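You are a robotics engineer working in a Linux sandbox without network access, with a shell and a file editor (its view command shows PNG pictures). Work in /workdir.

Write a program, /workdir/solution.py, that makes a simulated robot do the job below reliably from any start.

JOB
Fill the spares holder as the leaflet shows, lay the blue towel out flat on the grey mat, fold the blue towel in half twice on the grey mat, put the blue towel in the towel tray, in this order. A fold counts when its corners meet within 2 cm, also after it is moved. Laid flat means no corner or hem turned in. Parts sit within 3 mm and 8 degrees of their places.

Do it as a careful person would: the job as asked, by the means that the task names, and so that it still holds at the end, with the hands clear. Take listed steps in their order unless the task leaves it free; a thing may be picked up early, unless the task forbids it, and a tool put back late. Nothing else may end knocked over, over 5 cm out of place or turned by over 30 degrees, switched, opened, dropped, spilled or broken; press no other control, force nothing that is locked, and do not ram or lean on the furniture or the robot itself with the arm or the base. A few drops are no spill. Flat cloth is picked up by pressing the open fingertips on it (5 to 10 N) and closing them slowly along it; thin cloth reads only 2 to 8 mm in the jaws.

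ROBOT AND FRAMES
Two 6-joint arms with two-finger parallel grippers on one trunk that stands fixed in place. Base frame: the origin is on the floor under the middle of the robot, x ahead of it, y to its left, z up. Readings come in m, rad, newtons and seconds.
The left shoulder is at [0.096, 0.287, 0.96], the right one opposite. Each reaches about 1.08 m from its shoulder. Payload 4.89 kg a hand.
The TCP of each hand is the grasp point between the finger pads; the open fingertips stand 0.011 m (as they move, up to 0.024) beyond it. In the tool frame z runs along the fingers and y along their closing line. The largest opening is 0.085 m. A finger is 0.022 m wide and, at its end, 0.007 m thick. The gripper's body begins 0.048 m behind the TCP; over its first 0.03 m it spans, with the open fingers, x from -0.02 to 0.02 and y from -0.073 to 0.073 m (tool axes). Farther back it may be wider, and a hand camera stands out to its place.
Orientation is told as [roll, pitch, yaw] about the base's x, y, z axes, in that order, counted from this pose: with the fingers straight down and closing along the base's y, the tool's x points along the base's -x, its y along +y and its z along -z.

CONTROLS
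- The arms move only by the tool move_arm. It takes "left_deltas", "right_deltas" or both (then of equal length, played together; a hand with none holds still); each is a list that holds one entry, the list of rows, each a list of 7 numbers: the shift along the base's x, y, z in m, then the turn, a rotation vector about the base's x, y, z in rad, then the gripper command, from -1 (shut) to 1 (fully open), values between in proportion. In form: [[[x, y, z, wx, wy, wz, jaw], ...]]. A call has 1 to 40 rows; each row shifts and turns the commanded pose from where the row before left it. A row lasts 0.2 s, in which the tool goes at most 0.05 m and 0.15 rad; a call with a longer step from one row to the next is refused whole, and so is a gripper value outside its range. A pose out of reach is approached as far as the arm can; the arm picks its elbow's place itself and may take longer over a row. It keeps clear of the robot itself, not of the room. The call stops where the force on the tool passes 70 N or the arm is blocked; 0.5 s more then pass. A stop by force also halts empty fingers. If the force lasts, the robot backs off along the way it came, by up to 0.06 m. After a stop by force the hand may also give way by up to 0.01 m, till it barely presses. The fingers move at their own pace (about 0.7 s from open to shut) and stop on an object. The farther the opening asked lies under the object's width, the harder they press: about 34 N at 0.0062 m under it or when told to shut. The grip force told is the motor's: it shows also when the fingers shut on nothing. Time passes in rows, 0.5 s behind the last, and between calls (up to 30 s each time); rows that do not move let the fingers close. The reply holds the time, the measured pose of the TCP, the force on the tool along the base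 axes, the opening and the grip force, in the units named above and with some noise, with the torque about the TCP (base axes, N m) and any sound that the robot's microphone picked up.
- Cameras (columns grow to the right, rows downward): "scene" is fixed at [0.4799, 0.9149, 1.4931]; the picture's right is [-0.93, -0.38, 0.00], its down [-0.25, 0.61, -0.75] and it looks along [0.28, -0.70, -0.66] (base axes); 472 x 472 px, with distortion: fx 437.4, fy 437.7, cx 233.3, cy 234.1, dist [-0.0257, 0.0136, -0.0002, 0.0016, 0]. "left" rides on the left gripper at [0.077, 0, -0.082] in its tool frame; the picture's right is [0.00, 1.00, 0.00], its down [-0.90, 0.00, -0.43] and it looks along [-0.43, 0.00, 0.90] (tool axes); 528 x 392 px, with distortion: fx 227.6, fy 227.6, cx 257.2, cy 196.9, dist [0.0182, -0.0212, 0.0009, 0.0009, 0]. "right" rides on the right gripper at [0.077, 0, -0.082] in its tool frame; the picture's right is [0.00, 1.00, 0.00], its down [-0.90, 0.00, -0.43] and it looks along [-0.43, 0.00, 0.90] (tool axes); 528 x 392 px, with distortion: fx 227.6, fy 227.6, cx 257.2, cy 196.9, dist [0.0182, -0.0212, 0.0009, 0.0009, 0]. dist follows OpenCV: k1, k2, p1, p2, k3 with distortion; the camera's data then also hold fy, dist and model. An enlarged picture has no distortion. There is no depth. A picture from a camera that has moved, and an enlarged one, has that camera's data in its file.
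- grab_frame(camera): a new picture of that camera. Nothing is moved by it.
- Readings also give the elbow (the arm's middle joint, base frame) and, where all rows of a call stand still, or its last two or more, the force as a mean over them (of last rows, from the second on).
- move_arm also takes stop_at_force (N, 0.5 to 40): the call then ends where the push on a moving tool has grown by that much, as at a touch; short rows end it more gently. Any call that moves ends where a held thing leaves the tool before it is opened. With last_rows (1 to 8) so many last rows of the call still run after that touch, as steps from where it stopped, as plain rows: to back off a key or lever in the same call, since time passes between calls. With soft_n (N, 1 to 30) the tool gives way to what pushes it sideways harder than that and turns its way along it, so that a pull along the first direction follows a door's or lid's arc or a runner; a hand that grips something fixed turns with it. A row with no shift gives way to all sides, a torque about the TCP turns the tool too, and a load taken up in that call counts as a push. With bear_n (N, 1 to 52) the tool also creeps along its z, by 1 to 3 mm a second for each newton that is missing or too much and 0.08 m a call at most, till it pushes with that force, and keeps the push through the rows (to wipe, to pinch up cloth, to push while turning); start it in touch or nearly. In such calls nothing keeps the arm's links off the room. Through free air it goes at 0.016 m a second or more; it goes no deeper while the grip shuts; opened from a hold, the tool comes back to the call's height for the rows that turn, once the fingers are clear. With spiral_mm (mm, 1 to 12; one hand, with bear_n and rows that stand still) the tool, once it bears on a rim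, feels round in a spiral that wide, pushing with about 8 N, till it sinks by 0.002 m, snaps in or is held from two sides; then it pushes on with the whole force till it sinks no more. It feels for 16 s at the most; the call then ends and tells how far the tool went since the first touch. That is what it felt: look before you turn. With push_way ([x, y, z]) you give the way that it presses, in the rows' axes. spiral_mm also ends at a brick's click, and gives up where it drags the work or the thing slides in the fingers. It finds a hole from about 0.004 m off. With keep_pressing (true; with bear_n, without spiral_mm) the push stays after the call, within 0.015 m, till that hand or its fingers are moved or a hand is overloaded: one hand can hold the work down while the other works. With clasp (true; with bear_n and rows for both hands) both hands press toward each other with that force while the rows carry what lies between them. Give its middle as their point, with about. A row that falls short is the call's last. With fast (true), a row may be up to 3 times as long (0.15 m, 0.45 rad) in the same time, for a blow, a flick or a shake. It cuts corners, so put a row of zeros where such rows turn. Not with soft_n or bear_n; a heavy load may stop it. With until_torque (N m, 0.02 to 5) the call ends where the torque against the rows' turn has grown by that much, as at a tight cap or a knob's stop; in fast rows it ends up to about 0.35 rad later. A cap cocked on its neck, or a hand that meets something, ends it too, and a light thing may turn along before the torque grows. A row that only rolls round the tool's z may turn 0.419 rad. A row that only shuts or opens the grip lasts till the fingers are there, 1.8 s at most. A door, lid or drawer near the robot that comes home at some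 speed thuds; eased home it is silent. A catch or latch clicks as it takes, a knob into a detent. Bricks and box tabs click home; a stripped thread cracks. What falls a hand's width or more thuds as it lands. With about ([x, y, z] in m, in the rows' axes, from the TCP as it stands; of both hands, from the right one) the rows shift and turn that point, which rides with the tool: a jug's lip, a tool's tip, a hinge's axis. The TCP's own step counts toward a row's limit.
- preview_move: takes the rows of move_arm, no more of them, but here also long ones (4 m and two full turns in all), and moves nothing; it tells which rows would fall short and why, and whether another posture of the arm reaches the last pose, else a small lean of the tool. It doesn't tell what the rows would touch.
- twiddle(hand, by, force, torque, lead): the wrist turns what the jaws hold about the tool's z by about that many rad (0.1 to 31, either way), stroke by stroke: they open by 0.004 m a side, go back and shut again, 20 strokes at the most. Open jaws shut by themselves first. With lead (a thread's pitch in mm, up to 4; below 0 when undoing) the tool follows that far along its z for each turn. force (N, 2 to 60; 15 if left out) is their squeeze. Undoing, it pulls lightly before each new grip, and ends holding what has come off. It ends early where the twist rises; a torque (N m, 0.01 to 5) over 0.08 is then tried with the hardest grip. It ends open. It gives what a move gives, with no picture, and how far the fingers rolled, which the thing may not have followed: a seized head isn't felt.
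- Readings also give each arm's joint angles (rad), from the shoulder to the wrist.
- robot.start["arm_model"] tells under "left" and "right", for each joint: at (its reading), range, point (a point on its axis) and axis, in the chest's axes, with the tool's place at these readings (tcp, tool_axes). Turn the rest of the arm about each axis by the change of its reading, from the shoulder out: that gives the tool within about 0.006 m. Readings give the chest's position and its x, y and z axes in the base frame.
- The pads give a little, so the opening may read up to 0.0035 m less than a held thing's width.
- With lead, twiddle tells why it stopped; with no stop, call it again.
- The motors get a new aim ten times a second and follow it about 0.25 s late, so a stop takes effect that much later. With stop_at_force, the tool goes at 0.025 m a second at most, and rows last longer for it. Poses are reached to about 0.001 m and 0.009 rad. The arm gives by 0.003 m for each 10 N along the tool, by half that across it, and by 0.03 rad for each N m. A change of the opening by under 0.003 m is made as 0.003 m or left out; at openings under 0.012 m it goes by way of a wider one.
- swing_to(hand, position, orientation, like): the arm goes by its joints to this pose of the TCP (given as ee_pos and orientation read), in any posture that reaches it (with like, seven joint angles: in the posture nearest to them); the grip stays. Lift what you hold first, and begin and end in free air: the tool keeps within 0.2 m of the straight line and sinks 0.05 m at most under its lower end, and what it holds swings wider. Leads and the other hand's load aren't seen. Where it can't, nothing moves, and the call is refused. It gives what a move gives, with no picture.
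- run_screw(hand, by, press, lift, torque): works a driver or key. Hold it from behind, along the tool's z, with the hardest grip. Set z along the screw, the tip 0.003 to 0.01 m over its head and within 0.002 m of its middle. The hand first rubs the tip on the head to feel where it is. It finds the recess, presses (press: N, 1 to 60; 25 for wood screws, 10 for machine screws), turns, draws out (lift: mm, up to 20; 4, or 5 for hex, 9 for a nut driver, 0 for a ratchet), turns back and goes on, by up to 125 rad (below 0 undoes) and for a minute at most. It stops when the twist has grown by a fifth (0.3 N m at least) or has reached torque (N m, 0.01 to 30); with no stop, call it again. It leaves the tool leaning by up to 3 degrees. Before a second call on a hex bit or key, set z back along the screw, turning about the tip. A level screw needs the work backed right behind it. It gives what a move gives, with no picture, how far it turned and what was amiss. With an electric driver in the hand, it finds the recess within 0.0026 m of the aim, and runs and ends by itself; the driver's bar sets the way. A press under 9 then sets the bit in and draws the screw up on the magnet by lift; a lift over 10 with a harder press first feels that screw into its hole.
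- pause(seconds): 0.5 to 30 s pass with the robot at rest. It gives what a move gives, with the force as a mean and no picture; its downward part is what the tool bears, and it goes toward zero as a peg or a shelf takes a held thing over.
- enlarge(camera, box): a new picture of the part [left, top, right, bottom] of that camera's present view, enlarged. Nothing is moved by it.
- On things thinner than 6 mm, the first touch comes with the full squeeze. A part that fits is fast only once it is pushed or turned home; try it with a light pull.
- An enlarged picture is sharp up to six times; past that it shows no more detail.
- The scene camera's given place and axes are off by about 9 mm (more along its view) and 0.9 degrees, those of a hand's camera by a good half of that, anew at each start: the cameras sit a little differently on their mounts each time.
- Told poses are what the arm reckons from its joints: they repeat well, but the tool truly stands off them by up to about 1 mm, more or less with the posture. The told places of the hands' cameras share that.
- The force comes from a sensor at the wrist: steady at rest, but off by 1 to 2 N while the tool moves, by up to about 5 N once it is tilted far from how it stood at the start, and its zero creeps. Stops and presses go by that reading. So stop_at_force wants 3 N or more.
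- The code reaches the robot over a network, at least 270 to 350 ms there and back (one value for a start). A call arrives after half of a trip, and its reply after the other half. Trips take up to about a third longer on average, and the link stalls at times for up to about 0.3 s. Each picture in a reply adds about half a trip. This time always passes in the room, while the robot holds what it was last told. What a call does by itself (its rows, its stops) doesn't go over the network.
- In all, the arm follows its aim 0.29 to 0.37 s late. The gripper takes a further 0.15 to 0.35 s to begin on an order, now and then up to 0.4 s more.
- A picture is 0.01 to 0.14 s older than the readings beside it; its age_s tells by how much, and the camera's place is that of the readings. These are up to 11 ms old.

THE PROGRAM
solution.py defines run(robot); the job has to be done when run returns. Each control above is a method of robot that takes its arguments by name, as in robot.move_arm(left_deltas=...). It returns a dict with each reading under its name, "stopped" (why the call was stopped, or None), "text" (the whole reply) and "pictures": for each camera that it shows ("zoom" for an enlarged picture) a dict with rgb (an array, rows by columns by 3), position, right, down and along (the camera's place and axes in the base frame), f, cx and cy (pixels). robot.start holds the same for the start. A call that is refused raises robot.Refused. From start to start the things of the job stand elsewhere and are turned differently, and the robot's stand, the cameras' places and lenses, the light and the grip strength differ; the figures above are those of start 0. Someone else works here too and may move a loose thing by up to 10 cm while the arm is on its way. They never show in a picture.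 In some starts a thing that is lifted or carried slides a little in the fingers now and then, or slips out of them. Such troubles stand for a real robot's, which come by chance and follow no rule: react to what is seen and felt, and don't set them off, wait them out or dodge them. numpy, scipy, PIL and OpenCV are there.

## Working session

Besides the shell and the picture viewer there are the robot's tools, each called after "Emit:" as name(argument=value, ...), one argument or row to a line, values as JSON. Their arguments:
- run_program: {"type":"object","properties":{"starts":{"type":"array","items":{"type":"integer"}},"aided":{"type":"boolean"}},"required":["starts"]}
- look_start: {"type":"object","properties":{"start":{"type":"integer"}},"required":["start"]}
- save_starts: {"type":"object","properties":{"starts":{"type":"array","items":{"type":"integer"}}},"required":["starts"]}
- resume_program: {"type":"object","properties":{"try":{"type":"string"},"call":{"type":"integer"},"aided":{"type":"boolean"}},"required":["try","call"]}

Start 0 reads:
t: 0.0
left_ee_pos: [0.5878, 0.4235, 0.9948]
left_orientation: [0.0, 0.0, 0.0]
left_ft_force: [0.0, 0.0, 0.0]
left_ft_torque: [0.0, 0.0, 0.0]
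left_gripper_width: 0.0852
left_gripper_force: 0.0
left_joint angles: [-0.264, 0.11, 0.0, 1.843, 1.951, 1.571, -0.265]
left_elbow: [0.1072, 0.425, 1.3819]
right_ee_pos: [0.552, -0.099, 1.0229]
right_orientation: [0.002, 0.0, -0.002]
right_ft_force: [0.0, 0.0, 0.0]
right_ft_torque: [0.0, 0.0, 0.0]
right_gripper_width: 0.0852
right_gripper_force: 0.1
right_joint angles: [0.347, 0.227, 0.0, 1.627, 1.852, 1.569, 0.349]
right_elbow: [0.1471, -0.3811, 1.374]
chest position: [0.0, 0.0, 0.9601]
chest axes: [[1.0, -0.0004, 0.0], [0.0004, 1.0, 0.0], [0.0, 0.0, 1.0]]
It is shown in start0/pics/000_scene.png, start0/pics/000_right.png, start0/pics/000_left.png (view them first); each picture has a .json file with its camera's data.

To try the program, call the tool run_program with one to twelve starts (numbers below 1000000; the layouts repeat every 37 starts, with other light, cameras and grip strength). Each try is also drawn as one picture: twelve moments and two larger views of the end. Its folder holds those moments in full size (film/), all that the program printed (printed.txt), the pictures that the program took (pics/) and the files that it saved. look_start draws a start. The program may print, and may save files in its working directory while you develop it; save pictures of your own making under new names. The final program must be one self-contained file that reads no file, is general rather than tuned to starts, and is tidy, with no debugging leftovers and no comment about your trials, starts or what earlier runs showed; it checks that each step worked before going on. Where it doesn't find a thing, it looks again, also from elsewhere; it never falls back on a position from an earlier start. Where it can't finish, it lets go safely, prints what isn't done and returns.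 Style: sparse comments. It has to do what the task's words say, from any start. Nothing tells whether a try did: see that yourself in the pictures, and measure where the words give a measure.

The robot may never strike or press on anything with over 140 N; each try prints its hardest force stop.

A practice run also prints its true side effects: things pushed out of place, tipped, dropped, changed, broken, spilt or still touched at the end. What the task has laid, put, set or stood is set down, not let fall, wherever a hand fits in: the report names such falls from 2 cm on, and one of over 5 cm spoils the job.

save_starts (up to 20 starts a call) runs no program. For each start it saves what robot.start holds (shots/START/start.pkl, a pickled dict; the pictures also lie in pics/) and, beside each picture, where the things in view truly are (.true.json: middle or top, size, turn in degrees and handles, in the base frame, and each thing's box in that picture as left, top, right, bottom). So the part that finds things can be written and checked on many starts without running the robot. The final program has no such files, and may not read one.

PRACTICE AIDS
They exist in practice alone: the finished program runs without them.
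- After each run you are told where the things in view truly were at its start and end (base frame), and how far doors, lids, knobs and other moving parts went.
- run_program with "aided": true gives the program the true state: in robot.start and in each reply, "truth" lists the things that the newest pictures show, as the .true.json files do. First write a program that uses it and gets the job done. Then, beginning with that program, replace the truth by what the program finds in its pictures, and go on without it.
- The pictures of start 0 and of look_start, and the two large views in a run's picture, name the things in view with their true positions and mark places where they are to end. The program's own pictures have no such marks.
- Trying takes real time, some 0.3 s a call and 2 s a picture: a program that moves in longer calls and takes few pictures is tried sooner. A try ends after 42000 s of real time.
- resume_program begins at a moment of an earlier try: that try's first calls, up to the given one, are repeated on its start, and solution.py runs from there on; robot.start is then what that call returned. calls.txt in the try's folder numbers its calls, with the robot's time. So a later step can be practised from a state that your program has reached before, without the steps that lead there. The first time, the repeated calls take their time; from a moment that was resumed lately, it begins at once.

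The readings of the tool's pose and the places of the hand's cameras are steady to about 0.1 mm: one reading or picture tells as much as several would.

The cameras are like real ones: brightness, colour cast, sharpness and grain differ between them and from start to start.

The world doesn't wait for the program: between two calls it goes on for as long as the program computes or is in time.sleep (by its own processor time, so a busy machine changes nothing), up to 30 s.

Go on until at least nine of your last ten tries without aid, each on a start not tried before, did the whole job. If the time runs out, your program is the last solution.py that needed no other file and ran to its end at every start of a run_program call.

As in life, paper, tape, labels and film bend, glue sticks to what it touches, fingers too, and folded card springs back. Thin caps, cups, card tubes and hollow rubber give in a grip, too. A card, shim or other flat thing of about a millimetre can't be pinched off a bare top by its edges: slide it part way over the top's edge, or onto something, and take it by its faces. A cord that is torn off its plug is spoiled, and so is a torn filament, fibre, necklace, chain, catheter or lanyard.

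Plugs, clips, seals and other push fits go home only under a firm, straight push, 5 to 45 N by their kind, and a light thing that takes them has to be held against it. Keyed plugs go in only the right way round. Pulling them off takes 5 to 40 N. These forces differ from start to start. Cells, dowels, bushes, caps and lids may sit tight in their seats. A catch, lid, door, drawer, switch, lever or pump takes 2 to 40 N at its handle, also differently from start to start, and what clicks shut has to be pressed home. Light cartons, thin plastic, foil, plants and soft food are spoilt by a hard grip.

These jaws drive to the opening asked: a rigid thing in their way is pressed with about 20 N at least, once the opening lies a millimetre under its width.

```bash
cd /workdir; ls -laR . | head -50; cat start0/pics/*.json; nproc; free -g; python3 -c "import sys; print(sys.version)"; pip list 2>/dev/null
```

```text
.:
total 16
drwxr-xr-x  4 agent agent 4096 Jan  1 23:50 .
drwxr-xr-x 22 root  root  4096 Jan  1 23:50 ..
drwxr-xr-x  2 agent agent 4096 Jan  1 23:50 pics
drwxr-xr-x  3 agent agent 4096 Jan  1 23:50 start0

./pics:
total 8
drwxr-xr-x 2 agent agent 4096 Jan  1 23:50 .
drwxr-xr-x 4 agent agent 4096 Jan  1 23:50 ..

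./start0:
total 12
drwxr-xr-x 3 agent agent 4096 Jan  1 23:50 .
drwxr-xr-x 4 agent agent 4096 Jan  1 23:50 ..
drwxr-xr-x 2 agent agent 4096 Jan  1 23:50 pics

./start0/pics:
total 884
drwxr-xr-x 2 agent agent   4096 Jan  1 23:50 .
drwxr-xr-x 3 agent agent   4096 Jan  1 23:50 ..
-rw-r--r-- 1 agent agent    272 Jan  1  1970 000_left.json
-rw-r--r-- 1 agent agent 268764 Jan  1  1970 000_left.png
-rw-r--r-- 1 agent agent    271 Jan  1  1970 000_right.json
-rw-r--r-- 1 agent agent 295858 Jan  1  1970 000_right.png
-rw-r--r-- 1 agent agent    276 Jan  1  1970 000_scene.json
-rw-r--r-- 1 agent agent 314348 Jan  1  1970 000_scene.png
{"position": [0.5117, 0.4229, 1.076], "right": [-0.0003, 1.0, 0.0002], "down": [0.9024, 0.0001, 0.4307], "along": [0.4307, 0.0004, -0.9024], "f": 227.6, "cx": 257.2, "cy": 196.9, "fy": 227.6, "dist": [0.0182, -0.0212, 0.0009, 0.0009, 0], "model": "radial", "age_s": 0.053}{"position": [0.4761, -0.098, 1.1048], "right": [0.0017, 1.0, 0.0008], "down": [0.9028, -0.0019, 0.4301], "along": [0.4301, -0.0, -0.9028], "f": 227.6, "cx": 257.2, "cy": 196.9, "fy": 227.6, "dist": [0.0182, -0.0212, 0.0009, 0.0009, 0], "model": "radial", "age_s": 0.049}{"position": [0.4799, 0.9149, 1.4931], "right": [-0.927, -0.3751, 0.0], "down": [-0.248, 0.6128, -0.7503], "along": [0.2815, -0.6955, -0.6611], "f": 437.4, "cx": 233.3, "cy": 234.1, "fy": 437.7, "dist": [-0.0257, 0.0136, -0.0002, 0.0016, 0], "model": "radial", "age_s": 0.055}2
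               total        used        free      shared  buff/cache   available
Mem:               3           0           3           0           0           3
Swap:              0           0           0
3.13.15 (main, Aug  5 2026, 12:25:43) [GCC 15.3.0]
```

View /workdir/start0/pics/000_scene.png

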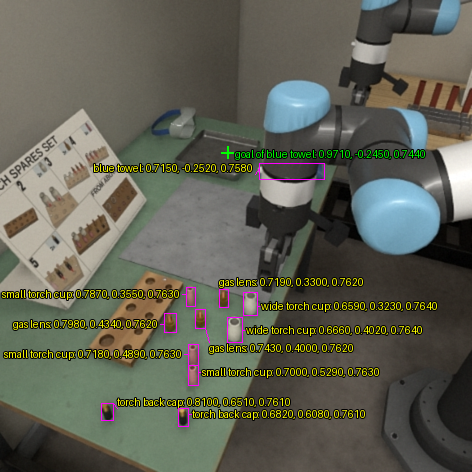

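View /workdir/start0/pics/000_right.png

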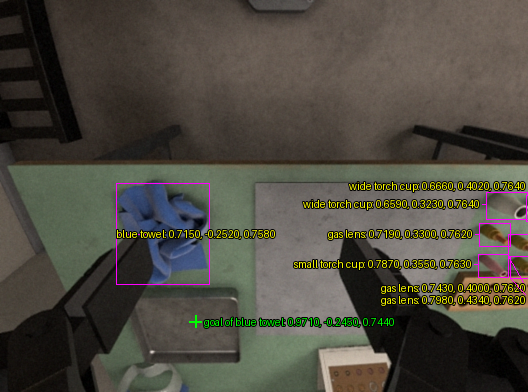

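View /workdir/start0/pics/000_left.png

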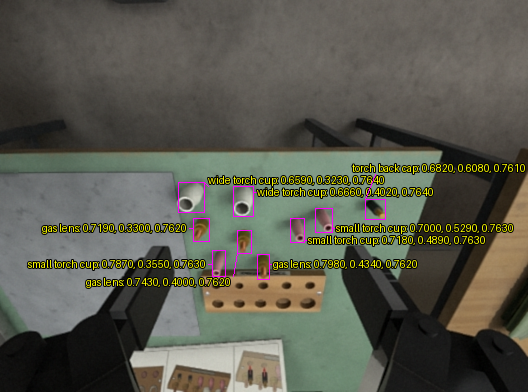

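Emit:
save_starts(
  starts=[0,1,2,3,4,5,6,7,8,9,10,11,12,13,14,15,16,17,18,19],
)

```text
shots/0: start.pkl, pics/000_scene.true.json, pics/000_right.true.json, pics/000_left.true.json
shots/1: start.pkl, pics/000_scene.true.json, pics/000_right.true.json, pics/000_left.true.json
shots/2: start.pkl, pics/000_scene.true.json, pics/000_right.true.json, pics/000_left.true.json
shots/3: start.pkl, pics/000_scene.true.json, pics/000_right.true.json, pics/000_left.true.json
shots/4: start.pkl, pics/000_scene.true.json, pics/000_right.true.json, pics/000_left.true.json
shots/5: start.pkl, pics/000_scene.true.json, pics/000_right.true.json, pics/000_left.true.json
shots/6: start.pkl, pics/000_scene.true.json, pics/000_right.true.json, pics/000_left.true.json
shots/7: start.pkl, pics/000_scene.true.json, pics/000_right.true.json, pics/000_left.true.json
shots/8: start.pkl, pics/000_scene.true.json, pics/000_right.true.json, pics/000_left.true.json
shots/9: start.pkl, pics/000_scene.true.json, pics/000_right.true.json, pics/000_left.true.json
shots/10: start.pkl, pics/000_scene.true.json, pics/000_right.true.json, pics/000_left.true.json
shots/11: start.pkl, pics/000_scene.true.json, pics/000_right.true.json, pics/000_left.true.json
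shots/12: start.pkl, pics/000_scene.true.json, pics/000_right.true.json, pics/000_left.true.json
shots/13: start.pkl, pics/000_scene.true.json, pics/000_right.true.json, pics/000_left.true.json
shots/14: start.pkl, pics/000_scene.true.json, pics/000_right.true.json, pics/000_left.true.json
shots/15: start.pkl, pics/000_scene.true.json, pics/000_right.true.json, pics/000_left.true.json
shots/16: start.pkl, pics/000_scene.true.json, pics/000_right.true.json, pics/000_left.true.json
shots/17: start.pkl, pics/000_scene.true.json, pics/000_right.true.json, pics/000_left.true.json
shots/18: start.pkl, pics/000_scene.true.json, pics/000_right.true.json, pics/000_left.true.json
shots/19: start.pkl, pics/000_scene.true.json, pics/000_right.true.json, pics/000_left.true.json
```

```bash
cd /workdir; ls shots shots/0 shots/0/pics; cat shots/0/pics/000_scene.true.json; echo; python3 -c "
import pickle
s=pickle.load(open('shots/0/start.pkl','rb'))
for k,v in s.items():
    if k!='pictures': print(k, ':', v)
for k,v in s['pictures'].items():
    print(k, {a:(b if a!='rgb' else b.shape) for a,b in v.items()})
"
```

```text
shots:
0
1
10
11
12
13
14
15
16
17
18
19
2
3
4
5
6
7
8
9

shots/0:
pics
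start.pkl

shots/0/pics:
000_left.json
000_left.png
000_left.true.json
000_right.json
000_right.png
000_right.true.json
000_scene.json
000_scene.png
000_scene.true.json
{"time_s": 0.0, "things": [{"name": "wide torch cup", "centre": [0.666, 0.402, 0.764], "size": [0.03, 0.03, 0.048], "yaw": 11.0, "tilt": 0, "foot_top_z": [0.74, 0.788], "box": [227, 317, 242, 342]}, {"name": "wide torch cup", "centre": [0.659, 0.323, 0.764], "size": [0.03, 0.03, 0.048], "yaw": 62.0, "tilt": 0, "foot_top_z": [0.74, 0.788], "box": [243, 292, 257, 315]}, {"name": "gas lens", "centre": [0.743, 0.4, 0.762], "size": [0.022, 0.022, 0.044], "yaw": 86.0, "tilt": 0, "foot_top_z": [0.74, 0.784], "box": [195, 309, 205, 328]}, {"name": "gas lens", "centre": [0.719, 0.33, 0.762], "size": [0.022, 0.022, 0.044], "yaw": -175.0, "tilt": 0, "foot_top_z": [0.74, 0.784], "box": [219, 289, 228, 307]}, {"name": "gas lens", "centre": [0.798, 0.434, 0.762], "size": [0.022, 0.022, 0.044], "yaw": 9.0, "tilt": 0, "foot_top_z": [0.74, 0.784], "box": [164, 313, 176, 332]}, {"name": "small torch cup", "centre": [0.718, 0.489, 0.763], "size": [0.018, 0.018, 0.047], "yaw": -177.0, "tilt": 0, "foot_top_z": [0.74, 0.787], "box": [188, 344, 198, 365]}, {"name": "small torch cup", "centre": [0.7, 0.529, 0.763], "size": [0.018, 0.018, 0.047], "yaw": 128.0, "tilt": 0, "foot_top_z": [0.74, 0.787], "box": [188, 365, 198, 385]}, {"name": "small torch cup", "centre": [0.787, 0.355, 0.763], "size": [0.018, 0.018, 0.047], "yaw": -32.0, "tilt": 0, "foot_top_z": [0.74, 0.787], "box": [186, 287, 195, 306]}, {"name": "torch back cap", "centre": [0.81, 0.651, 0.761], "size": [0.015, 0.015, 0.042], "yaw": -124.0, "tilt": 0, "foot_top_z": [0.74, 0.782], "box": [101, 403, 113, 420]}, {"name": "torch back cap", "centre": [0.682, 0.608, 0.761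], "size": [0.015, 0.015, 0.042], "yaw": 102.0, "tilt": 0, "foot_top_z": [0.74, 0.782], "box": [178, 408, 188, 426]}, {"name": "blue towel", "centre": [0.715, -0.252, 0.758], "corners": [[0.818, -0.275, 0.774], [0.811, -0.191, 0.741], [0.673, -0.175, 0.769], [0.636, -0.308, 0.747]], "top_z": 0.796, "own_corners": [[0.69, -0.246, 0.741], [0.642, -0.311, 0.773], [0.665, -0.296, 0.772], [0.811, -0.191, 0.741]], "lies_open": 0.26, "box": [259, 163, 324, 179]}, {"name": "grey mat", "top": [0.821, 0.1, 0.744], "size": [0.39, 0.39], "yaw": -90.0}, {"name": "towel tray", "top": [0.971, -0.245, 0.744], "size": [0.224, 0.214], "yaw": -90.0}]}
stopped : None
text : t: 0.0
left_ee_pos: [0.5878, 0.4235, 0.9948]
left_orientation: [0.0, 0.0, 0.0]
left_ft_force: [0.0, 0.0, 0.0]
left_ft_torque: [0.0, 0.0, 0.0]
left_gripper_width: 0.0852
left_gripper_force: 0.0
left_joint angles: [-0.264, 0.11, 0.0, 1.843, 1.951, 1.571, -0.265]
left_elbow: [0.1072, 0.425, 1.3819]
right_ee_pos: [0.552, -0.099, 1.0229]
right_orientation: [0.002, 0.0, -0.002]
right_ft_force: [0.0, 0.0, 0.0]
right_ft_torque: [0.0, 0.0, 0.0]
right_gripper_width: 0.0852
right_gripper_force: 0.1
right_joint angles: [0.347, 0.227, 0.0, 1.627, 1.852, 1.569, 0.349]
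right_elbow: [0.1471, -0.3811, 1.374]
chest position: [0.0, 0.0, 0.9601]
chest axes: [[1.0, -0.0004, 0.0], [0.0004, 1.0, 0.0], [0.0, 0.0, 1.0]]
t : 0.0
left_ee_pos : [0.5878, 0.4235, 0.9948]
left_orientation : [0.0, 0.0, 0.0]
left_ft_force : [0.0, 0.0, 0.0]
left_ft_torque : [0.0, 0.0, 0.0]
left_gripper_width : 0.0852
left_gripper_force : 0.0
left_joint angles : [-0.264, 0.11, 0.0, 1.843, 1.951, 1.571, -0.265]
left_elbow : [0.1072, 0.425, 1.3819]
right_ee_pos : [0.552, -0.099, 1.0229]
right_orientation : [0.002, 0.0, -0.002]
right_ft_force : [0.0, 0.0, 0.0]
right_ft_torque : [0.0, 0.0, 0.0]
right_gripper_width : 0.0852
right_gripper_force : 0.1
right_joint angles : [0.347, 0.227, 0.0, 1.627, 1.852, 1.569, 0.349]
right_elbow : [0.1471, -0.3811, 1.374]
chest position : [0.0, 0.0, 0.9601]
chest axes : [[1.0, -0.0004, 0.0], [0.0004, 1.0, 0.0], [0.0, 0.0, 1.0]]
arm_model : {'left': {'at': [-0.26424, 0.10926, 0.0, 1.8422, 1.95145, 1.57062, -0.26442], 'range': [[-2.96706, 2.96706], [-1.65806, 1.95477], [0.0, 0.0], [0.03491, 2.86234], [-1.15192, 4.76475], [-2.96706, 2.96706], [-3.05433, 3.05433]], 'point': [[0.06, 0.42, 0.0], [0.096, 0.2868, 0.0], [0.096, 0.2868, 0.0], [0.1065, 0.4253, 0.4225], [0.4579, 0.5204, 0.2768], [0.491, 0.3978, 0.2768], [0.5876, 0.4239, 0.1769]], 'axis': [[0.0, 0.0, -1.0], [-0.2611, 0.9653, 0.0], [0.0, 0.0, 0.0], [-0.2611, 0.9653, 0.0], [0.2611, -0.9653, 0.0], [0.9653, 0.2611, 0.0001], [-0.0001, 0.0002, 1.0]], 'slides': [False, False, False, False, False, False, False], 'tcp': [0.5876, 0.4238, 0.0348], 'tool_axes': [[-1.0, 0.0003, -0.0001], [0.0003, 1.0, -0.0002], [0.0001, -0.0002, -1.0]]}, 'right': {'at': [0.34767, 0.22689, 0.0, 1.62595, 1.85249, 1.56975, 0.34976], 'range': [[-2.96706, 2.96706], [-1.65806, 1.95477], [0.0, 0.0], [0.03491, 2.86234], [-1.15192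, 4.76475], [-2.96706, 2.96706], [-3.05433, 3.05433]], 'point': [[0.06, -0.42, 0.0], [0.013, -0.2903, 0.0], [0.013, -0.2903, 0.0], [0.1475, -0.3808, 0.4141], [0.5015, -0.2526, 0.305], [0.4582, -0.1332, 0.305], [0.5522, -0.099, 0.2049]], 'axis': [[0.0, 0.0, 1.0], [-0.3407, 0.9402, 0.0], [0.0, 0.0, 0.0], [-0.3407, 0.9402, 0.0], [0.3407, -0.9402, 0.0], [-0.9402, -0.3407, 0.0004], [-0.0008, 0.0009, -1.0]], 'slides': [False, False, False, False, False, False, False], 'tcp': [0.5521, -0.0989, 0.0629], 'tool_axes': [[-1.0, 0.0021, 0.0008], [0.0021, 1.0, 0.0009], [-0.0008, 0.0009, -1.0]]}}
scene {'position': array([0.4799, 0.9149, 1.4931]), 'right': array([-0.927 , -0.3751,  0.    ]), 'down': array([-0.248 ,  0.6128, -0.7503]), 'along': array([ 0.2815, -0.6955, -0.6611]), 'f': 437.4, 'cx': 233.3, 'cy': 234.1, 'fy': 437.7, 'dist': array([-0.0257,  0.0136, -0.0002,  0.0016,  0.    ]), 'model': 'radial', 'age_s': 0.055, 'rgb': (472, 472, 3)}
right {'position': array([ 0.4761, -0.098 ,  1.1048]), 'right': array([1.7e-03, 1.0e+00, 8.0e-04]), 'down': array([ 0.9028, -0.0019,  0.4301]), 'along': array([ 0.4301, -0.    , -0.9028]), 'f': 227.6, 'cx': 257.2, 'cy': 196.9, 'fy': 227.6, 'dist': array([ 0.0182, -0.0212,  0.0009,  0.0009,  0.    ]), 'model': 'radial', 'age_s': 0.049, 'rgb': (392, 528, 3)}
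left {'position': array([0.5117, 0.4229, 1.076 ]), 'right': array([-3.e-04,  1.e+00,  2.e-04]), 'down': array([9.024e-01, 1.000e-04, 4.307e-01]), 'along': array([ 4.307e-01,  4.000e-04, -9.024e-01]), 'f': 227.6, 'cx': 257.2, 'cy': 196.9, 'fy': 227.6, 'dist': array([ 0.0182, -0.0212,  0.0009,  0.0009,  0.    ]), 'model': 'radial', 'age_s': 0.053, 'rgb': (392, 528, 3)}
```

Emit:
save_starts(
  starts=[20,21,22,23,24,25,26,27,28,29,30,31,32,33,34,35,36],
)

```text
shots/20: start.pkl, pics/000_scene.true.json, pics/000_right.true.json, pics/000_left.true.json
shots/21: start.pkl, pics/000_scene.true.json, pics/000_right.true.json, pics/000_left.true.json
shots/22: start.pkl, pics/000_scene.true.json, pics/000_right.true.json, pics/000_left.true.json
shots/23: start.pkl, pics/000_scene.true.json, pics/000_right.true.json, pics/000_left.true.json
shots/24: start.pkl, pics/000_scene.true.json, pics/000_right.true.json, pics/000_left.true.json
shots/25: start.pkl, pics/000_scene.true.json, pics/000_right.true.json, pics/000_left.true.json
shots/26: start.pkl, pics/000_scene.true.json, pics/000_right.true.json, pics/000_left.true.json
shots/27: start.pkl, pics/000_scene.true.json, pics/000_right.true.json, pics/000_left.true.json
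shots/28: start.pkl, pics/000_scene.true.json, pics/000_right.true.json, pics/000_left.true.json
shots/29: start.pkl, pics/000_scene.true.json, pics/000_right.true.json, pics/000_left.true.json
shots/30: start.pkl, pics/000_scene.true.json, pics/000_right.true.json, pics/000_left.true.json
shots/31: start.pkl, pics/000_scene.true.json, pics/000_right.true.json, pics/000_left.true.json
shots/32: start.pkl, pics/000_scene.true.json, pics/000_right.true.json, pics/000_left.true.json
shots/33: start.pkl, pics/000_scene.true.json, pics/000_right.true.json, pics/000_left.true.json
shots/34: start.pkl, pics/000_scene.true.json, pics/000_right.true.json, pics/000_left.true.json
shots/35: start.pkl, pics/000_scene.true.json, pics/000_right.true.json, pics/000_left.true.json
shots/36: start.pkl, pics/000_scene.true.json, pics/000_right.true.json, pics/000_left.true.json
```

```bash
cd /workdir; mkdir -p view; cat > mont.py <<'E'
import sys, numpy as np
from PIL import Image, ImageDraw
def montage(files, out, cols=4, scale=1.0, labels=None):
    ims=[Image.open(f).convert('RGB') if isinstance(f,str) else Image.fromarray(f) for f in files]
    w=int(max(i.width for i in ims)*scale); h=int(max(i.height for i in ims)*scale)
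    rows=(len(ims)+cols-1)//cols
    M=Image.new('RGB',(w*cols,h*rows))
    for k,i in enumerate(ims):
        i=i.resize((int(i.width*scale),int(i.height*scale)),Image.LANCZOS)
        d=ImageDraw.Draw(i); d.text((3,3),str(labels[k]) if labels else (files[k][-40:] if isinstance(files[k],str) else str(k)),fill=(255,255,0))
        M.paste(i,((k%cols)*w,(k//cols)*h))
    M.save(out)
if __name__=='__main__':
    montage(sys.argv[4:],sys.argv[1],int(sys.argv[2]),float(sys.argv[3]))
E
python3 mont.py view/a.png 4 1.0 $(for i in $(seq 0 11); do echo shots/$i/pics/000_scene.png; done)
python3 - <<'E'
import json,pickle
for i in range(37):
    th={}
    for c in ['scene','left','right']:
        for t in json.load(open(f'shots/{i}/pics/000_{c}.true.json'))['things']:
            th[(t['name'],tuple(t.get('centre',t.get('top'))))]=t
    s=pickle.load(open(f'shots/{i}/start.pkl','rb'))
    from collections import Counter
    c=Counter(k[0] for k in th)
    print(i,dict(c))
    print('   cam',s['pictures']['scene']['position'], s['left_ee_pos'], s['right_ee_pos'], [ (t['name'],t.get('top',t.get('centre')),t.get('size'),t.get('yaw'),t.get('lies_open')) for t in th.values() if t['name'] in('grey mat','towel tray','blue towel')])
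E
```

```text
0 {'wide torch cup': 2, 'gas lens': 3, 'small torch cup': 3, 'torch back cap': 2, 'blue towel': 1, 'grey mat': 1, 'towel tray': 1}
   cam [0.4799 0.9149 1.4931] [0.5878, 0.4235, 0.9948] [0.552, -0.099, 1.0229] [('blue towel', [0.715, -0.252, 0.758], None, None, 0.26), ('grey mat', [0.821, 0.1, 0.744], [0.39, 0.39], -90.0, None), ('towel tray', [0.971, -0.245, 0.744], [0.224, 0.214], -90.0, None)]
1 {'wide torch cup': 2, 'gas lens': 3, 'small torch cup': 3, 'torch back cap': 2, 'blue towel': 1, 'grey mat': 1, 'towel tray': 1}
   cam [0.0422 1.2255 2.0564] [0.6853, 0.4062, 1.0115] [0.554, -0.0824, 1.0123] [('blue towel', [0.762, -0.237, 0.755], None, None, 0.28), ('grey mat', [0.871, 0.1, 0.744], [0.39, 0.39], -90.0, None), ('towel tray', [1.021, -0.245, 0.744], [0.224, 0.214], -90.0, None)]
2 {'wide torch cup': 2, 'gas lens': 3, 'small torch cup': 3, 'torch back cap': 2, 'blue towel': 1, 'grey mat': 1, 'towel tray': 2}
   cam [0.5088 0.7698 1.4636] [0.5318, 0.1776, 1.0687] [0.6903, -0.3867, 0.9965] [('blue towel', [0.702, -0.398, 0.757], None, None, 0.26), ('grey mat', [0.821, -0.05, 0.744], [0.39, 0.39], -90.0, None), ('towel tray', [0.973, -0.377, 0.744], [0.224, 0.214], -89.0, None), ('towel tray', [0.973, -0.377, 0.755], [0.23, 0.22, 0.03], -89.0, None)]
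3 {'wide torch cup': 2, 'gas lens': 3, 'small torch cup': 3, 'torch back cap': 2, 'blue towel': 1, 'grey mat': 1, 'towel tray': 1}
   cam [ 0.522  -0.4848  1.7189] [0.6395, 0.3142, 1.0006] [0.6615, -0.2135, 1.059] [('blue towel', [0.718, -0.394, 0.757], None, None, 0.28), ('grey mat', [0.821, 0.0, 0.744], [0.39, 0.39], -90.0, None), ('towel tray', [0.971, -0.345, 0.744], [0.224, 0.214], -90.0, None)]
4 {'wide torch cup': 2, 'gas lens': 3, 'small torch cup': 3, 'torch back cap': 2, 'blue towel': 1, 'grey mat': 1}
   cam [0.3764 0.7828 1.48  ] [0.6051, 0.3685, 1.0245] [0.6146, -0.1343, 0.9852] [('blue towel', [0.748, -0.35, 0.76], None, None, 0.24), ('grey mat', [0.821, 0.0, 0.744], [0.39, 0.39], -90.0, None)]
5 {'wide torch cup': 2, 'gas lens': 3, 'small torch cup': 3, 'torch back cap': 2, 'blue towel': 1, 'grey mat': 1, 'towel tray': 1}
   cam [0.2255 0.7779 1.3876] [0.6139, 0.3826, 1.01] [0.5431, -0.1384, 1.0717] [('blue towel', [0.727, -0.348, 0.756], None, None, 0.29), ('grey mat', [0.821, 0.05, 0.744], [0.39, 0.39], -90.0, None), ('towel tray', [0.971, -0.295, 0.744], [0.224, 0.214], -90.0, None)]
6 {'wide torch cup': 2, 'gas lens': 3, 'small torch cup': 3, 'torch back cap': 2, 'blue towel': 1, 'grey mat': 1, 'towel tray': 1}
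   cam [ 0.597  -0.7443  1.4183] [0.6867, 0.3892, 1.0542] [0.5489, -0.113, 1.0784] [('blue towel', [0.714, -0.3, 0.757], None, None, 0.24), ('grey mat', [0.821, 0.05, 0.744], [0.39, 0.39], -90.0, None), ('towel tray', [0.971, -0.295, 0.744], [0.224, 0.214], -90.0, None)]
7 {'wide torch cup': 2, 'gas lens': 3, 'small torch cup': 3, 'torch back cap': 2, 'blue towel': 1, 'grey mat': 1, 'towel tray': 1}
   cam [0.5882 0.8843 1.3894] [0.5228, 0.2954, 0.9869] [0.6013, -0.1766, 1.0349] [('blue towel', [0.71, -0.327, 0.757], None, None, 0.27), ('grey mat', [0.821, 0.0, 0.744], [0.39, 0.39], -90.0, None), ('towel tray', [0.971, -0.345, 0.744], [0.224, 0.214], -90.0, None)]
8 {'wide torch cup': 2, 'gas lens': 3, 'small torch cup': 3, 'torch back cap': 2, 'blue towel': 1, 'grey mat': 1, 'towel tray': 1}
   cam [-0.0726 -0.7524  2.2397] [0.6784, 0.4014, 1.0462] [0.5263, -0.1923, 1.0317] [('blue towel', [0.725, -0.329, 0.756], None, None, 0.28), ('grey mat', [0.821, 0.0, 0.744], [0.39, 0.39], -90.0, None), ('towel tray', [0.971, -0.345, 0.744], [0.224, 0.214], -90.0, None)]
9 {'wide torch cup': 2, 'gas lens': 3, 'small torch cup': 3, 'torch back cap': 2, 'blue towel': 1, 'grey mat': 1, 'towel tray': 1}
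   cam [ 0.6173 -0.3534  1.8393] [0.6929, 0.3035, 1.0434] [0.6733, -0.2492, 1.064] [('blue towel', [0.739, -0.404, 0.757], None, None, 0.26), ('grey mat', [0.821, -0.05, 0.744], [0.39, 0.39], -90.0, None), ('towel tray', [0.971, -0.395, 0.744], [0.224, 0.214], -90.0, None)]
10 {'wide torch cup': 2, 'gas lens': 3, 'small torch cup': 3, 'torch back cap': 2, 'blue towel': 1, 'grey mat': 1, 'towel tray': 2}
   cam [0.7063 0.8724 1.4524] [0.541, 0.2671, 1.0448] [0.6864, -0.2506, 1.023] [('blue towel', [0.738, -0.354, 0.757], None, None, 0.25), ('grey mat', [0.821, 0.0, 0.744], [0.39, 0.39], -90.0, None), ('towel tray', [0.973, -0.331, 0.744], [0.224, 0.214], -90.0, None), ('towel tray', [0.973, -0.331, 0.755], [0.23, 0.22, 0.03], -90.0, None)]
11 {'wide torch cup': 2, 'gas lens': 3, 'small torch cup': 3, 'torch back cap': 2, 'blue towel': 1, 'grey mat': 1, 'towel tray': 1}
   cam [ 0.6753 -0.7096  1.5535] [0.653, 0.2676, 1.0634] [0.5335, -0.1719, 1.0759] [('blue towel', [0.727, -0.34, 0.757], None, None, 0.26), ('grey mat', [0.821, 0.0, 0.744], [0.39, 0.39], -90.0, None), ('towel tray', [0.971, -0.345, 0.744], [0.224, 0.214], -90.0, None)]
12 {'wide torch cup': 2, 'gas lens': 3, 'small torch cup': 3, 'torch back cap': 2, 'blue towel': 1, 'grey mat': 1, 'towel tray': 1}
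   cam [0.7345 0.717  1.493 ] [0.5412, 0.1458, 1.0746] [0.6465, -0.2369, 1.0106] [('blue towel', [0.797, -0.514, 0.756], None, None, 0.28), ('grey mat', [0.871, -0.1, 0.744], [0.39, 0.39], -90.0, None), ('towel tray', [1.021, -0.445, 0.744], [0.224, 0.214], -90.0, None)]
13 {'wide torch cup': 2, 'gas lens': 3, 'small torch cup': 3, 'torch back cap': 2, 'blue towel': 1, 'grey mat': 1, 'towel tray': 1}
   cam [0.6401 0.5701 1.6776] [0.6012, 0.2468, 1.085] [0.607, -0.2374, 1.0506] [('blue towel', [0.753, -0.431, 0.755], None, None, 0.27), ('grey mat', [0.871, -0.05, 0.744], [0.39, 0.39], -90.0, None), ('towel tray', [1.021, -0.395, 0.744], [0.224, 0.214], -90.0, None)]
14 {'wide torch cup': 2, 'gas lens': 3, 'small torch cup': 3, 'torch back cap': 2, 'blue towel': 1, 'grey mat': 1, 'towel tray': 1}
   cam [0.6036 0.6318 1.6194] [0.5686, 0.2859, 1.0376] [0.6174, -0.2296, 1.0622] [('blue towel', [0.717, -0.387, 0.757], None, None, 0.27), ('grey mat', [0.821, -0.05, 0.744], [0.39, 0.39], -90.0, None), ('towel tray', [0.971, -0.395, 0.744], [0.224, 0.214], -90.0, None)]
15 {'wide torch cup': 2, 'gas lens': 3, 'small torch cup': 3, 'torch back cap': 2, 'blue towel': 1, 'grey mat': 1, 'towel tray': 1}
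   cam [0.581  0.8142 1.5927] [0.5478, 0.2703, 1.0544] [0.5473, -0.1221, 1.0525] [('blue towel', [0.709, -0.289, 0.758], None, None, 0.26), ('grey mat', [0.821, 0.05, 0.744], [0.39, 0.39], -90.0, None), ('towel tray', [0.971, -0.295, 0.744], [0.224, 0.214], -90.0, None)]
16 {'wide torch cup': 2, 'gas lens': 3, 'small torch cup': 3, 'torch back cap': 2, 'blue towel': 1, 'grey mat': 1, 'towel tray': 1}
   cam [0.2368 0.7956 2.0992] [0.3673, 0.6709, 0.9813] [0.5453, -0.1306, 0.9992] [('blue towel', [0.72, -0.303, 0.758], None, None, 0.25), ('grey mat', [0.821, 0.05, 0.744], [0.39, 0.39], -90.0, None), ('towel tray', [0.973, -0.299, 0.744], [0.224, 0.214], -90.0, None)]
17 {'wide torch cup': 2, 'gas lens': 3, 'small torch cup': 3, 'torch back cap': 2, 'blue towel': 1, 'grey mat': 1, 'towel tray': 1}
   cam [0.5463 0.7716 1.5866] [0.5413, 0.3349, 1.0444] [0.5524, -0.0936, 1.0571] [('blue towel', [0.747, -0.308, 0.756], None, None, 0.27), ('grey mat', [0.821, 0.05, 0.744], [0.39, 0.39], -90.0, None), ('towel tray', [0.971, -0.295, 0.744], [0.224, 0.214], -90.0, None)]
18 {'wide torch cup': 2, 'gas lens': 3, 'small torch cup': 3, 'torch back cap': 2, 'blue towel': 1, 'grey mat': 1, 'towel tray': 1}
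   cam [ 0.5512 -0.7928  1.5014] [0.609, 0.2424, 1.0796] [0.5342, -0.1692, 1.0346] [('blue towel', [0.716, -0.389, 0.756], None, None, 0.29), ('grey mat', [0.821, -0.05, 0.744], [0.39, 0.39], -90.0, None), ('towel tray', [0.973, -0.394, 0.744], [0.224, 0.214], -90.0, None)]
19 {'wide torch cup': 2, 'gas lens': 3, 'small torch cup': 3, 'torch back cap': 2, 'blue towel': 1, 'grey mat': 1, 'towel tray': 1}
   cam [0.3207 1.4589 1.933 ] [0.5905, 0.4508, 1.0794] [0.6079, -0.1055, 0.995] [('blue towel', [0.719, -0.338, 0.756], None, None, 0.29), ('grey mat', [0.821, 0.05, 0.744], [0.39, 0.39], -90.0, None), ('towel tray', [0.971, -0.295, 0.744], [0.224, 0.214], -90.0, None)]
20 {'wide torch cup': 2, 'gas lens': 3, 'small torch cup': 3, 'torch back cap': 2, 'blue towel': 1, 'grey mat': 1, 'towel tray': 1}
   cam [0.4945 0.5865 1.7238] [0.5677, 0.3203, 1.0632] [0.5142, -0.2229, 1.0813] [('blue towel', [0.743, -0.352, 0.759], None, None, 0.28), ('grey mat', [0.821, 0.0, 0.744], [0.39, 0.39], -90.0, None), ('towel tray', [0.971, -0.345, 0.744], [0.224, 0.214], -90.0, None)]
21 {'wide torch cup': 2, 'gas lens': 3, 'small torch cup': 3, 'torch back cap': 2, 'blue towel': 1, 'grey mat': 1, 'towel tray': 1}
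   cam [0.6981 0.839  1.4989] [0.6259, 0.3482, 1.0739] [0.545, -0.129, 1.078] [('blue towel', [0.748, -0.36, 0.758], None, None, 0.24), ('grey mat', [0.871, 0.0, 0.744], [0.39, 0.39], -90.0, None), ('towel tray', [1.021, -0.345, 0.744], [0.224, 0.214], -90.0, None)]
22 {'wide torch cup': 2, 'gas lens': 3, 'small torch cup': 3, 'torch back cap': 2, 'blue towel': 1, 'grey mat': 1, 'towel tray': 1}
   cam [0.6251 0.6624 1.7202] [0.6166, 0.3567, 1.0451] [0.5994, -0.1272, 1.0358] [('blue towel', [0.734, -0.358, 0.756], None, None, 0.26), ('grey mat', [0.821, 0.0, 0.744], [0.39, 0.39], -90.0, None), ('towel tray', [0.971, -0.345, 0.744], [0.224, 0.214], -90.0, None)]
23 {'wide torch cup': 2, 'gas lens': 3, 'small torch cup': 3, 'torch back cap': 2, 'blue towel': 1, 'grey mat': 1, 'towel tray': 2}
   cam [-0.4675  1.5736  1.9717] [0.6739, 0.4063, 0.9832] [0.7226, -0.2651, 0.991] [('blue towel', [0.725, -0.362, 0.756], None, None, 0.25), ('grey mat', [0.821, 0.0, 0.744], [0.39, 0.39], -90.0, None), ('towel tray', [0.971, -0.345, 0.744], [0.224, 0.214], -90.0, None), ('towel tray', [0.971, -0.345, 0.755], [0.23, 0.22, 0.03], -90.0, None)]
24 {'wide torch cup': 2, 'gas lens': 3, 'small torch cup': 3, 'torch back cap': 2, 'blue towel': 1, 'grey mat': 1, 'towel tray': 2}
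   cam [ 0.7827 -0.8146  1.4118] [0.6314, 0.3931, 0.9943] [0.6639, -0.2438, 1.0185] [('blue towel', [0.716, -0.39, 0.758], None, None, 0.25), ('grey mat', [0.821, 0.0, 0.744], [0.39, 0.39], -90.0, None), ('towel tray', [0.971, -0.345, 0.744], [0.224, 0.214], -90.0, None), ('towel tray', [0.971, -0.345, 0.755], [0.23, 0.22, 0.03], -90.0, None)]
25 {'wide torch cup': 2, 'gas lens': 3, 'small torch cup': 3, 'torch back cap': 2, 'blue towel': 1, 'grey mat': 1, 'towel tray': 1}
   cam [0.6015 0.8268 1.5002] [0.5401, 0.3505, 1.0373] [0.591, -0.2198, 1.0688] [('blue towel', [0.716, -0.341, 0.755], None, None, 0.28), ('grey mat', [0.821, 0.0, 0.744], [0.39, 0.39], -90.0, None), ('towel tray', [0.971, -0.345, 0.744], [0.224, 0.214], -90.0, None)]
26 {'wide torch cup': 2, 'gas lens': 3, 'small torch cup': 3, 'torch back cap': 2, 'blue towel': 1, 'grey mat': 1, 'towel tray': 1}
   cam [0.4918 0.7096 1.9954] [0.5823, 0.2325, 1.0699] [0.6363, -0.2753, 1.0318] [('blue towel', [0.722, -0.471, 0.757], None, None, 0.26), ('grey mat', [0.821, -0.1, 0.744], [0.39, 0.39], -90.0, None), ('towel tray', [0.971, -0.445, 0.744], [0.224, 0.214], -90.0, None)]
27 {'wide torch cup': 2, 'gas lens': 3, 'small torch cup': 3, 'torch back cap': 2, 'blue towel': 1, 'grey mat': 1, 'towel tray': 1}
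   cam [0.1004 0.6252 1.4471] [0.5558, 0.2312, 1.0751] [0.5792, -0.1787, 1.0785] [('blue towel', [0.704, -0.356, 0.757], None, None, 0.24), ('grey mat', [0.821, 0.0, 0.744], [0.39, 0.39], -90.0, None), ('towel tray', [0.971, -0.345, 0.744], [0.224, 0.214], -90.0, None)]
28 {'wide torch cup': 2, 'gas lens': 3, 'small torch cup': 3, 'torch back cap': 2, 'blue towel': 1, 'grey mat': 1, 'towel tray': 1}
   cam [0.6164 0.6491 1.6315] [0.6656, 0.2948, 1.0369] [0.5884, -0.2347, 1.0126] [('blue towel', [0.796, -0.504, 0.757], None, None, 0.32), ('grey mat', [0.871, -0.1, 0.744], [0.39, 0.39], -90.0, None), ('towel tray', [1.021, -0.445, 0.744], [0.224, 0.214], -90.0, None)]
29 {'wide torch cup': 2, 'gas lens': 3, 'small torch cup': 3, 'torch back cap': 2, 'blue towel': 1, 'grey mat': 1, 'towel tray': 1}
   cam [ 0.6392 -0.6138  1.6564] [0.5884, 0.2261, 0.9845] [0.6232, -0.1933, 0.9843] [('blue towel', [0.776, -0.404, 0.756], None, None, 0.26), ('grey mat', [0.871, -0.05, 0.744], [0.39, 0.39], -90.0, None), ('towel tray', [1.024, -0.377, 0.744], [0.224, 0.214], -89.0, None)]
30 {'wide torch cup': 2, 'gas lens': 3, 'small torch cup': 3, 'torch back cap': 2, 'blue towel': 1, 'grey mat': 1, 'towel tray': 1}
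   cam [-0.1181 -0.8187  2.1599] [0.5917, 0.274, 1.0889] [0.5317, -0.1766, 1.0289] [('blue towel', [0.74, -0.369, 0.756], None, None, 0.3), ('grey mat', [0.821, 0.0, 0.744], [0.39, 0.39], -90.0, None), ('towel tray', [0.971, -0.345, 0.744], [0.224, 0.214], -90.0, None)]
31 {'wide torch cup': 2, 'gas lens': 3, 'small torch cup': 3, 'torch back cap': 2, 'blue towel': 1, 'grey mat': 1, 'towel tray': 1}
   cam [0.2905 1.338  2.0344] [0.6341, 0.4837, 0.9983] [0.5546, -0.0845, 1.0166] [('blue towel', [0.772, -0.263, 0.76], None, None, 0.22), ('grey mat', [0.871, 0.05, 0.744], [0.39, 0.39], -90.0, None), ('towel tray', [1.022, -0.281, 0.744], [0.224, 0.214], -91.0, None)]
32 {'wide torch cup': 2, 'gas lens': 3, 'small torch cup': 3, 'torch back cap': 2, 'blue towel': 1, 'grey mat': 1, 'towel tray': 1}
   cam [0.1611 1.1727 1.7652] [0.3533, 0.6767, 1.0154] [0.5572, -0.061, 1.0746] [('blue towel', [0.749, -0.28, 0.759], None, None, 0.22), ('grey mat', [0.871, 0.1, 0.744], [0.39, 0.39], -90.0, None), ('towel tray', [1.021, -0.245, 0.744], [0.224, 0.214], -90.0, None)]
33 {'wide torch cup': 2, 'gas lens': 3, 'small torch cup': 3, 'torch back cap': 2, 'blue towel': 1, 'grey mat': 1, 'towel tray': 2}
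   cam [0.0848 1.0802 1.7563] [0.3793, 0.6442, 0.9986] [0.6737, -0.1949, 1.0232] [('blue towel', [0.709, -0.347, 0.759], None, None, 0.23), ('grey mat', [0.821, 0.0, 0.744], [0.39, 0.39], -90.0, None), ('towel tray', [0.971, -0.345, 0.744], [0.224, 0.214], -90.0, None), ('towel tray', [0.971, -0.345, 0.755], [0.23, 0.22, 0.03], -90.0, None)]
34 {'wide torch cup': 2, 'gas lens': 3, 'small torch cup': 3, 'torch back cap': 2, 'blue towel': 1, 'grey mat': 1, 'towel tray': 2}
   cam [0.4636 0.5206 1.634 ] [0.59, 0.2066, 1.0173] [0.7042, -0.3398, 0.9828] [('blue towel', [0.757, -0.44, 0.756], None, None, 0.29), ('grey mat', [0.871, -0.05, 0.744], [0.39, 0.39], -90.0, None), ('towel tray', [1.021, -0.395, 0.744], [0.224, 0.214], -90.0, None), ('towel tray', [1.021, -0.395, 0.755], [0.23, 0.22, 0.03], -90.0, None)]
35 {'wide torch cup': 2, 'gas lens': 3, 'small torch cup': 3, 'torch back cap': 2, 'blue towel': 1, 'grey mat': 1, 'towel tray': 1}
   cam [0.0502 0.787  1.7966] [0.6728, 0.3316, 1.0215] [0.6249, -0.2413, 1.0718] [('blue towel', [0.718, -0.321, 0.757], None, None, 0.27), ('grey mat', [0.821, 0.0, 0.744], [0.39, 0.39], -90.0, None), ('towel tray', [0.971, -0.345, 0.744], [0.224, 0.214], -90.0, None)]
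36 {'wide torch cup': 2, 'gas lens': 3, 'small torch cup': 3, 'torch back cap': 2, 'blue towel': 1, 'grey mat': 1, 'towel tray': 1}
   cam [0.3987 0.8721 1.8911] [0.6128, 0.3504, 1.0532] [0.629, -0.149, 1.0613] [('blue towel', [0.71, -0.34, 0.757], None, None, 0.29), ('grey mat', [0.821, 0.0, 0.744], [0.39, 0.39], -90.0, None), ('towel tray', [0.971, -0.345, 0.744], [0.224, 0.214], -90.0, None)]
```

View /workdir/view/a.png

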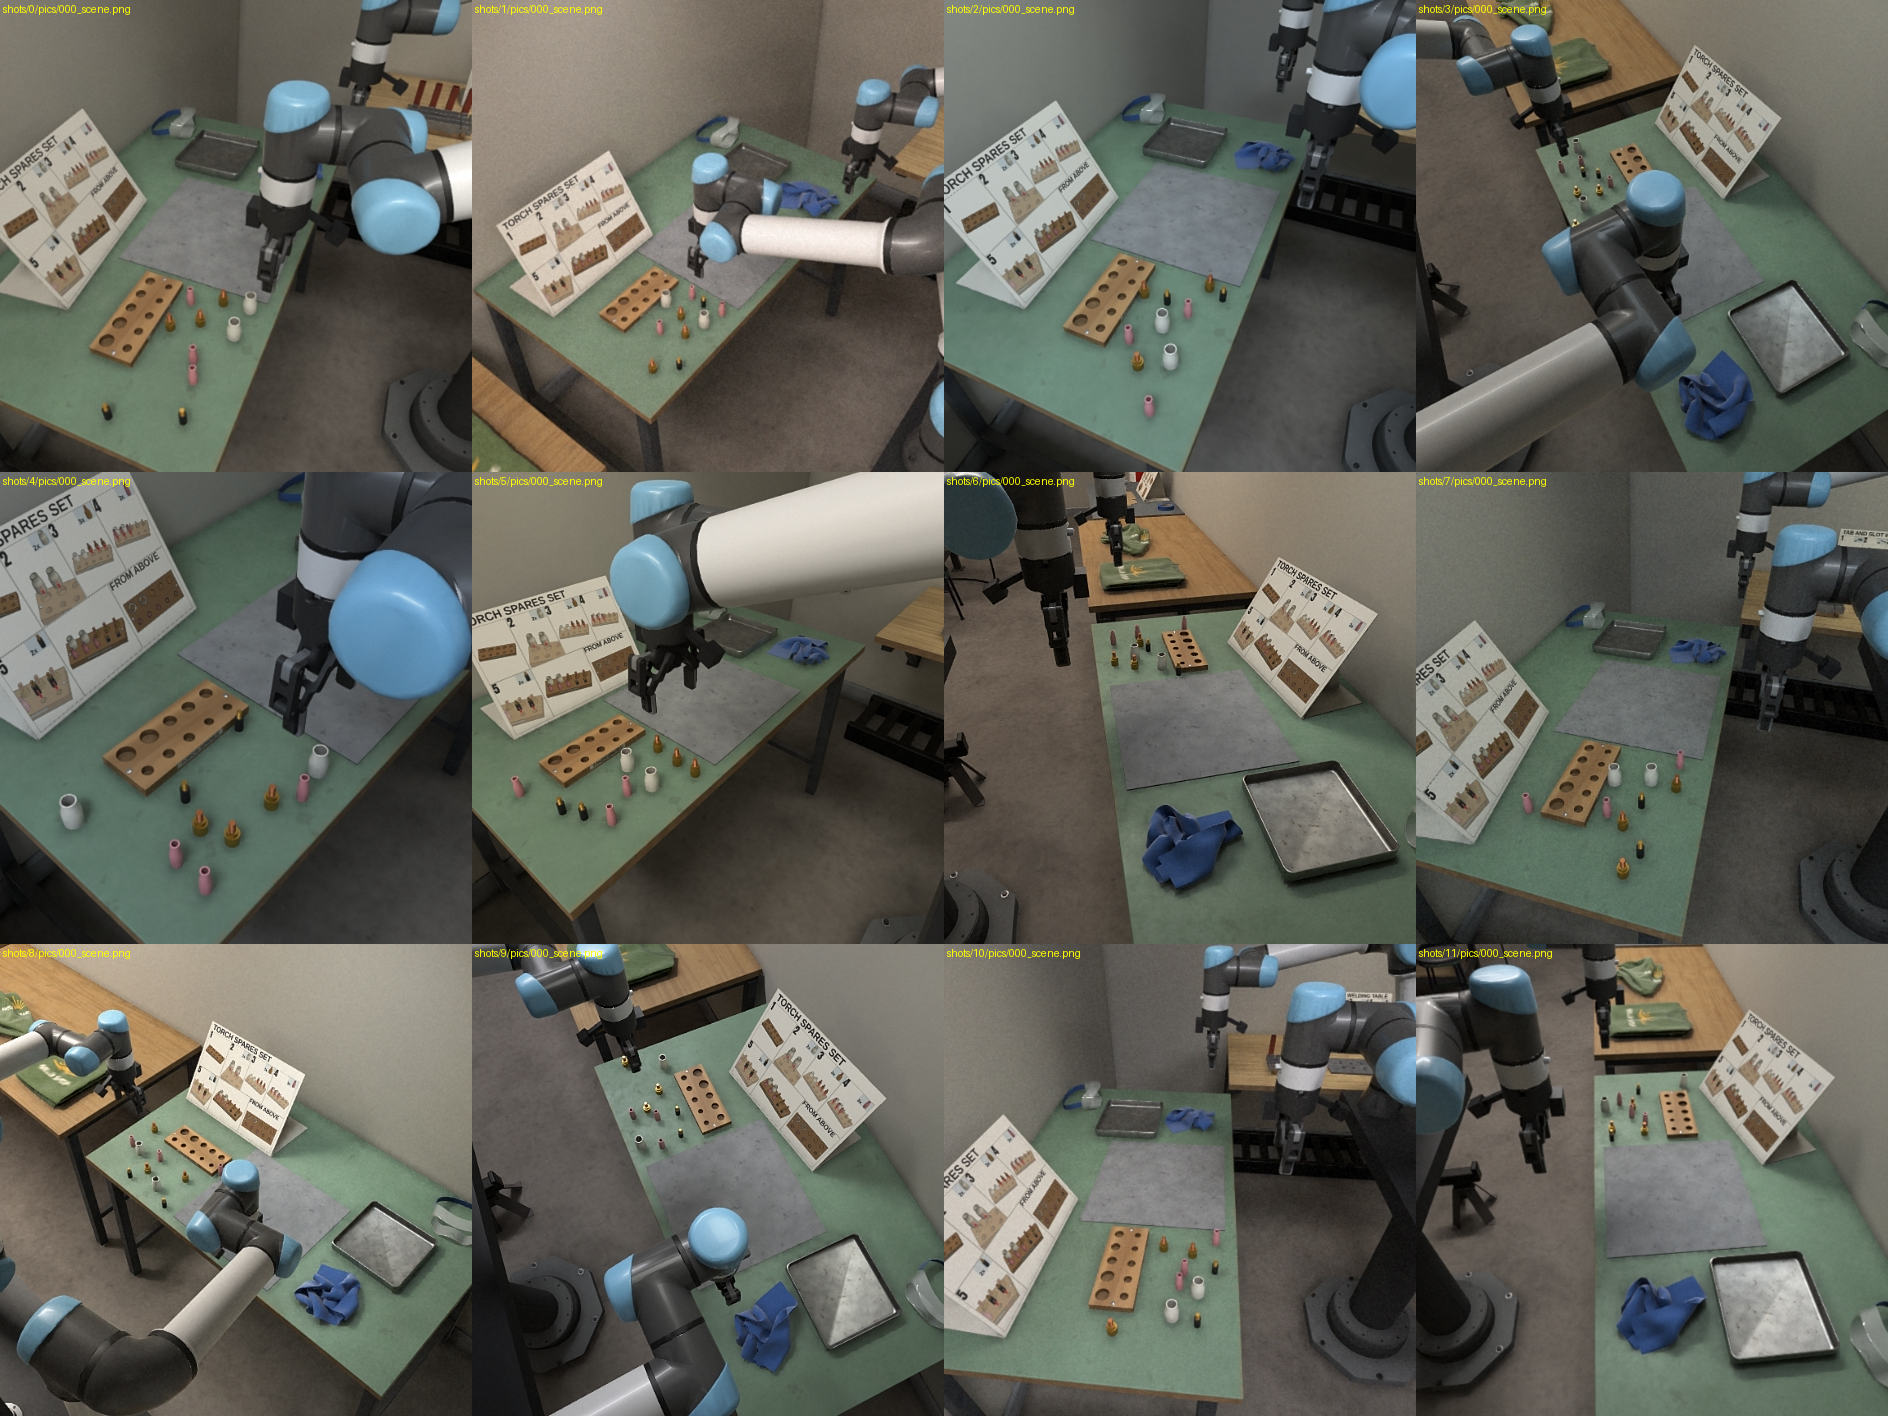

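```bash
cd /workdir; python3 mont.py view/a.png 5 0.8 $(for i in $(seq 12 36); do echo shots/$i/pics/000_scene.png; done); python3 mont.py view/b.png 4 0.9 $(for i in $(seq 1 8); do echo shots/$i/pics/000_left.png shots/$i/pics/000_right.png; done)
```

```text
(no output)
```

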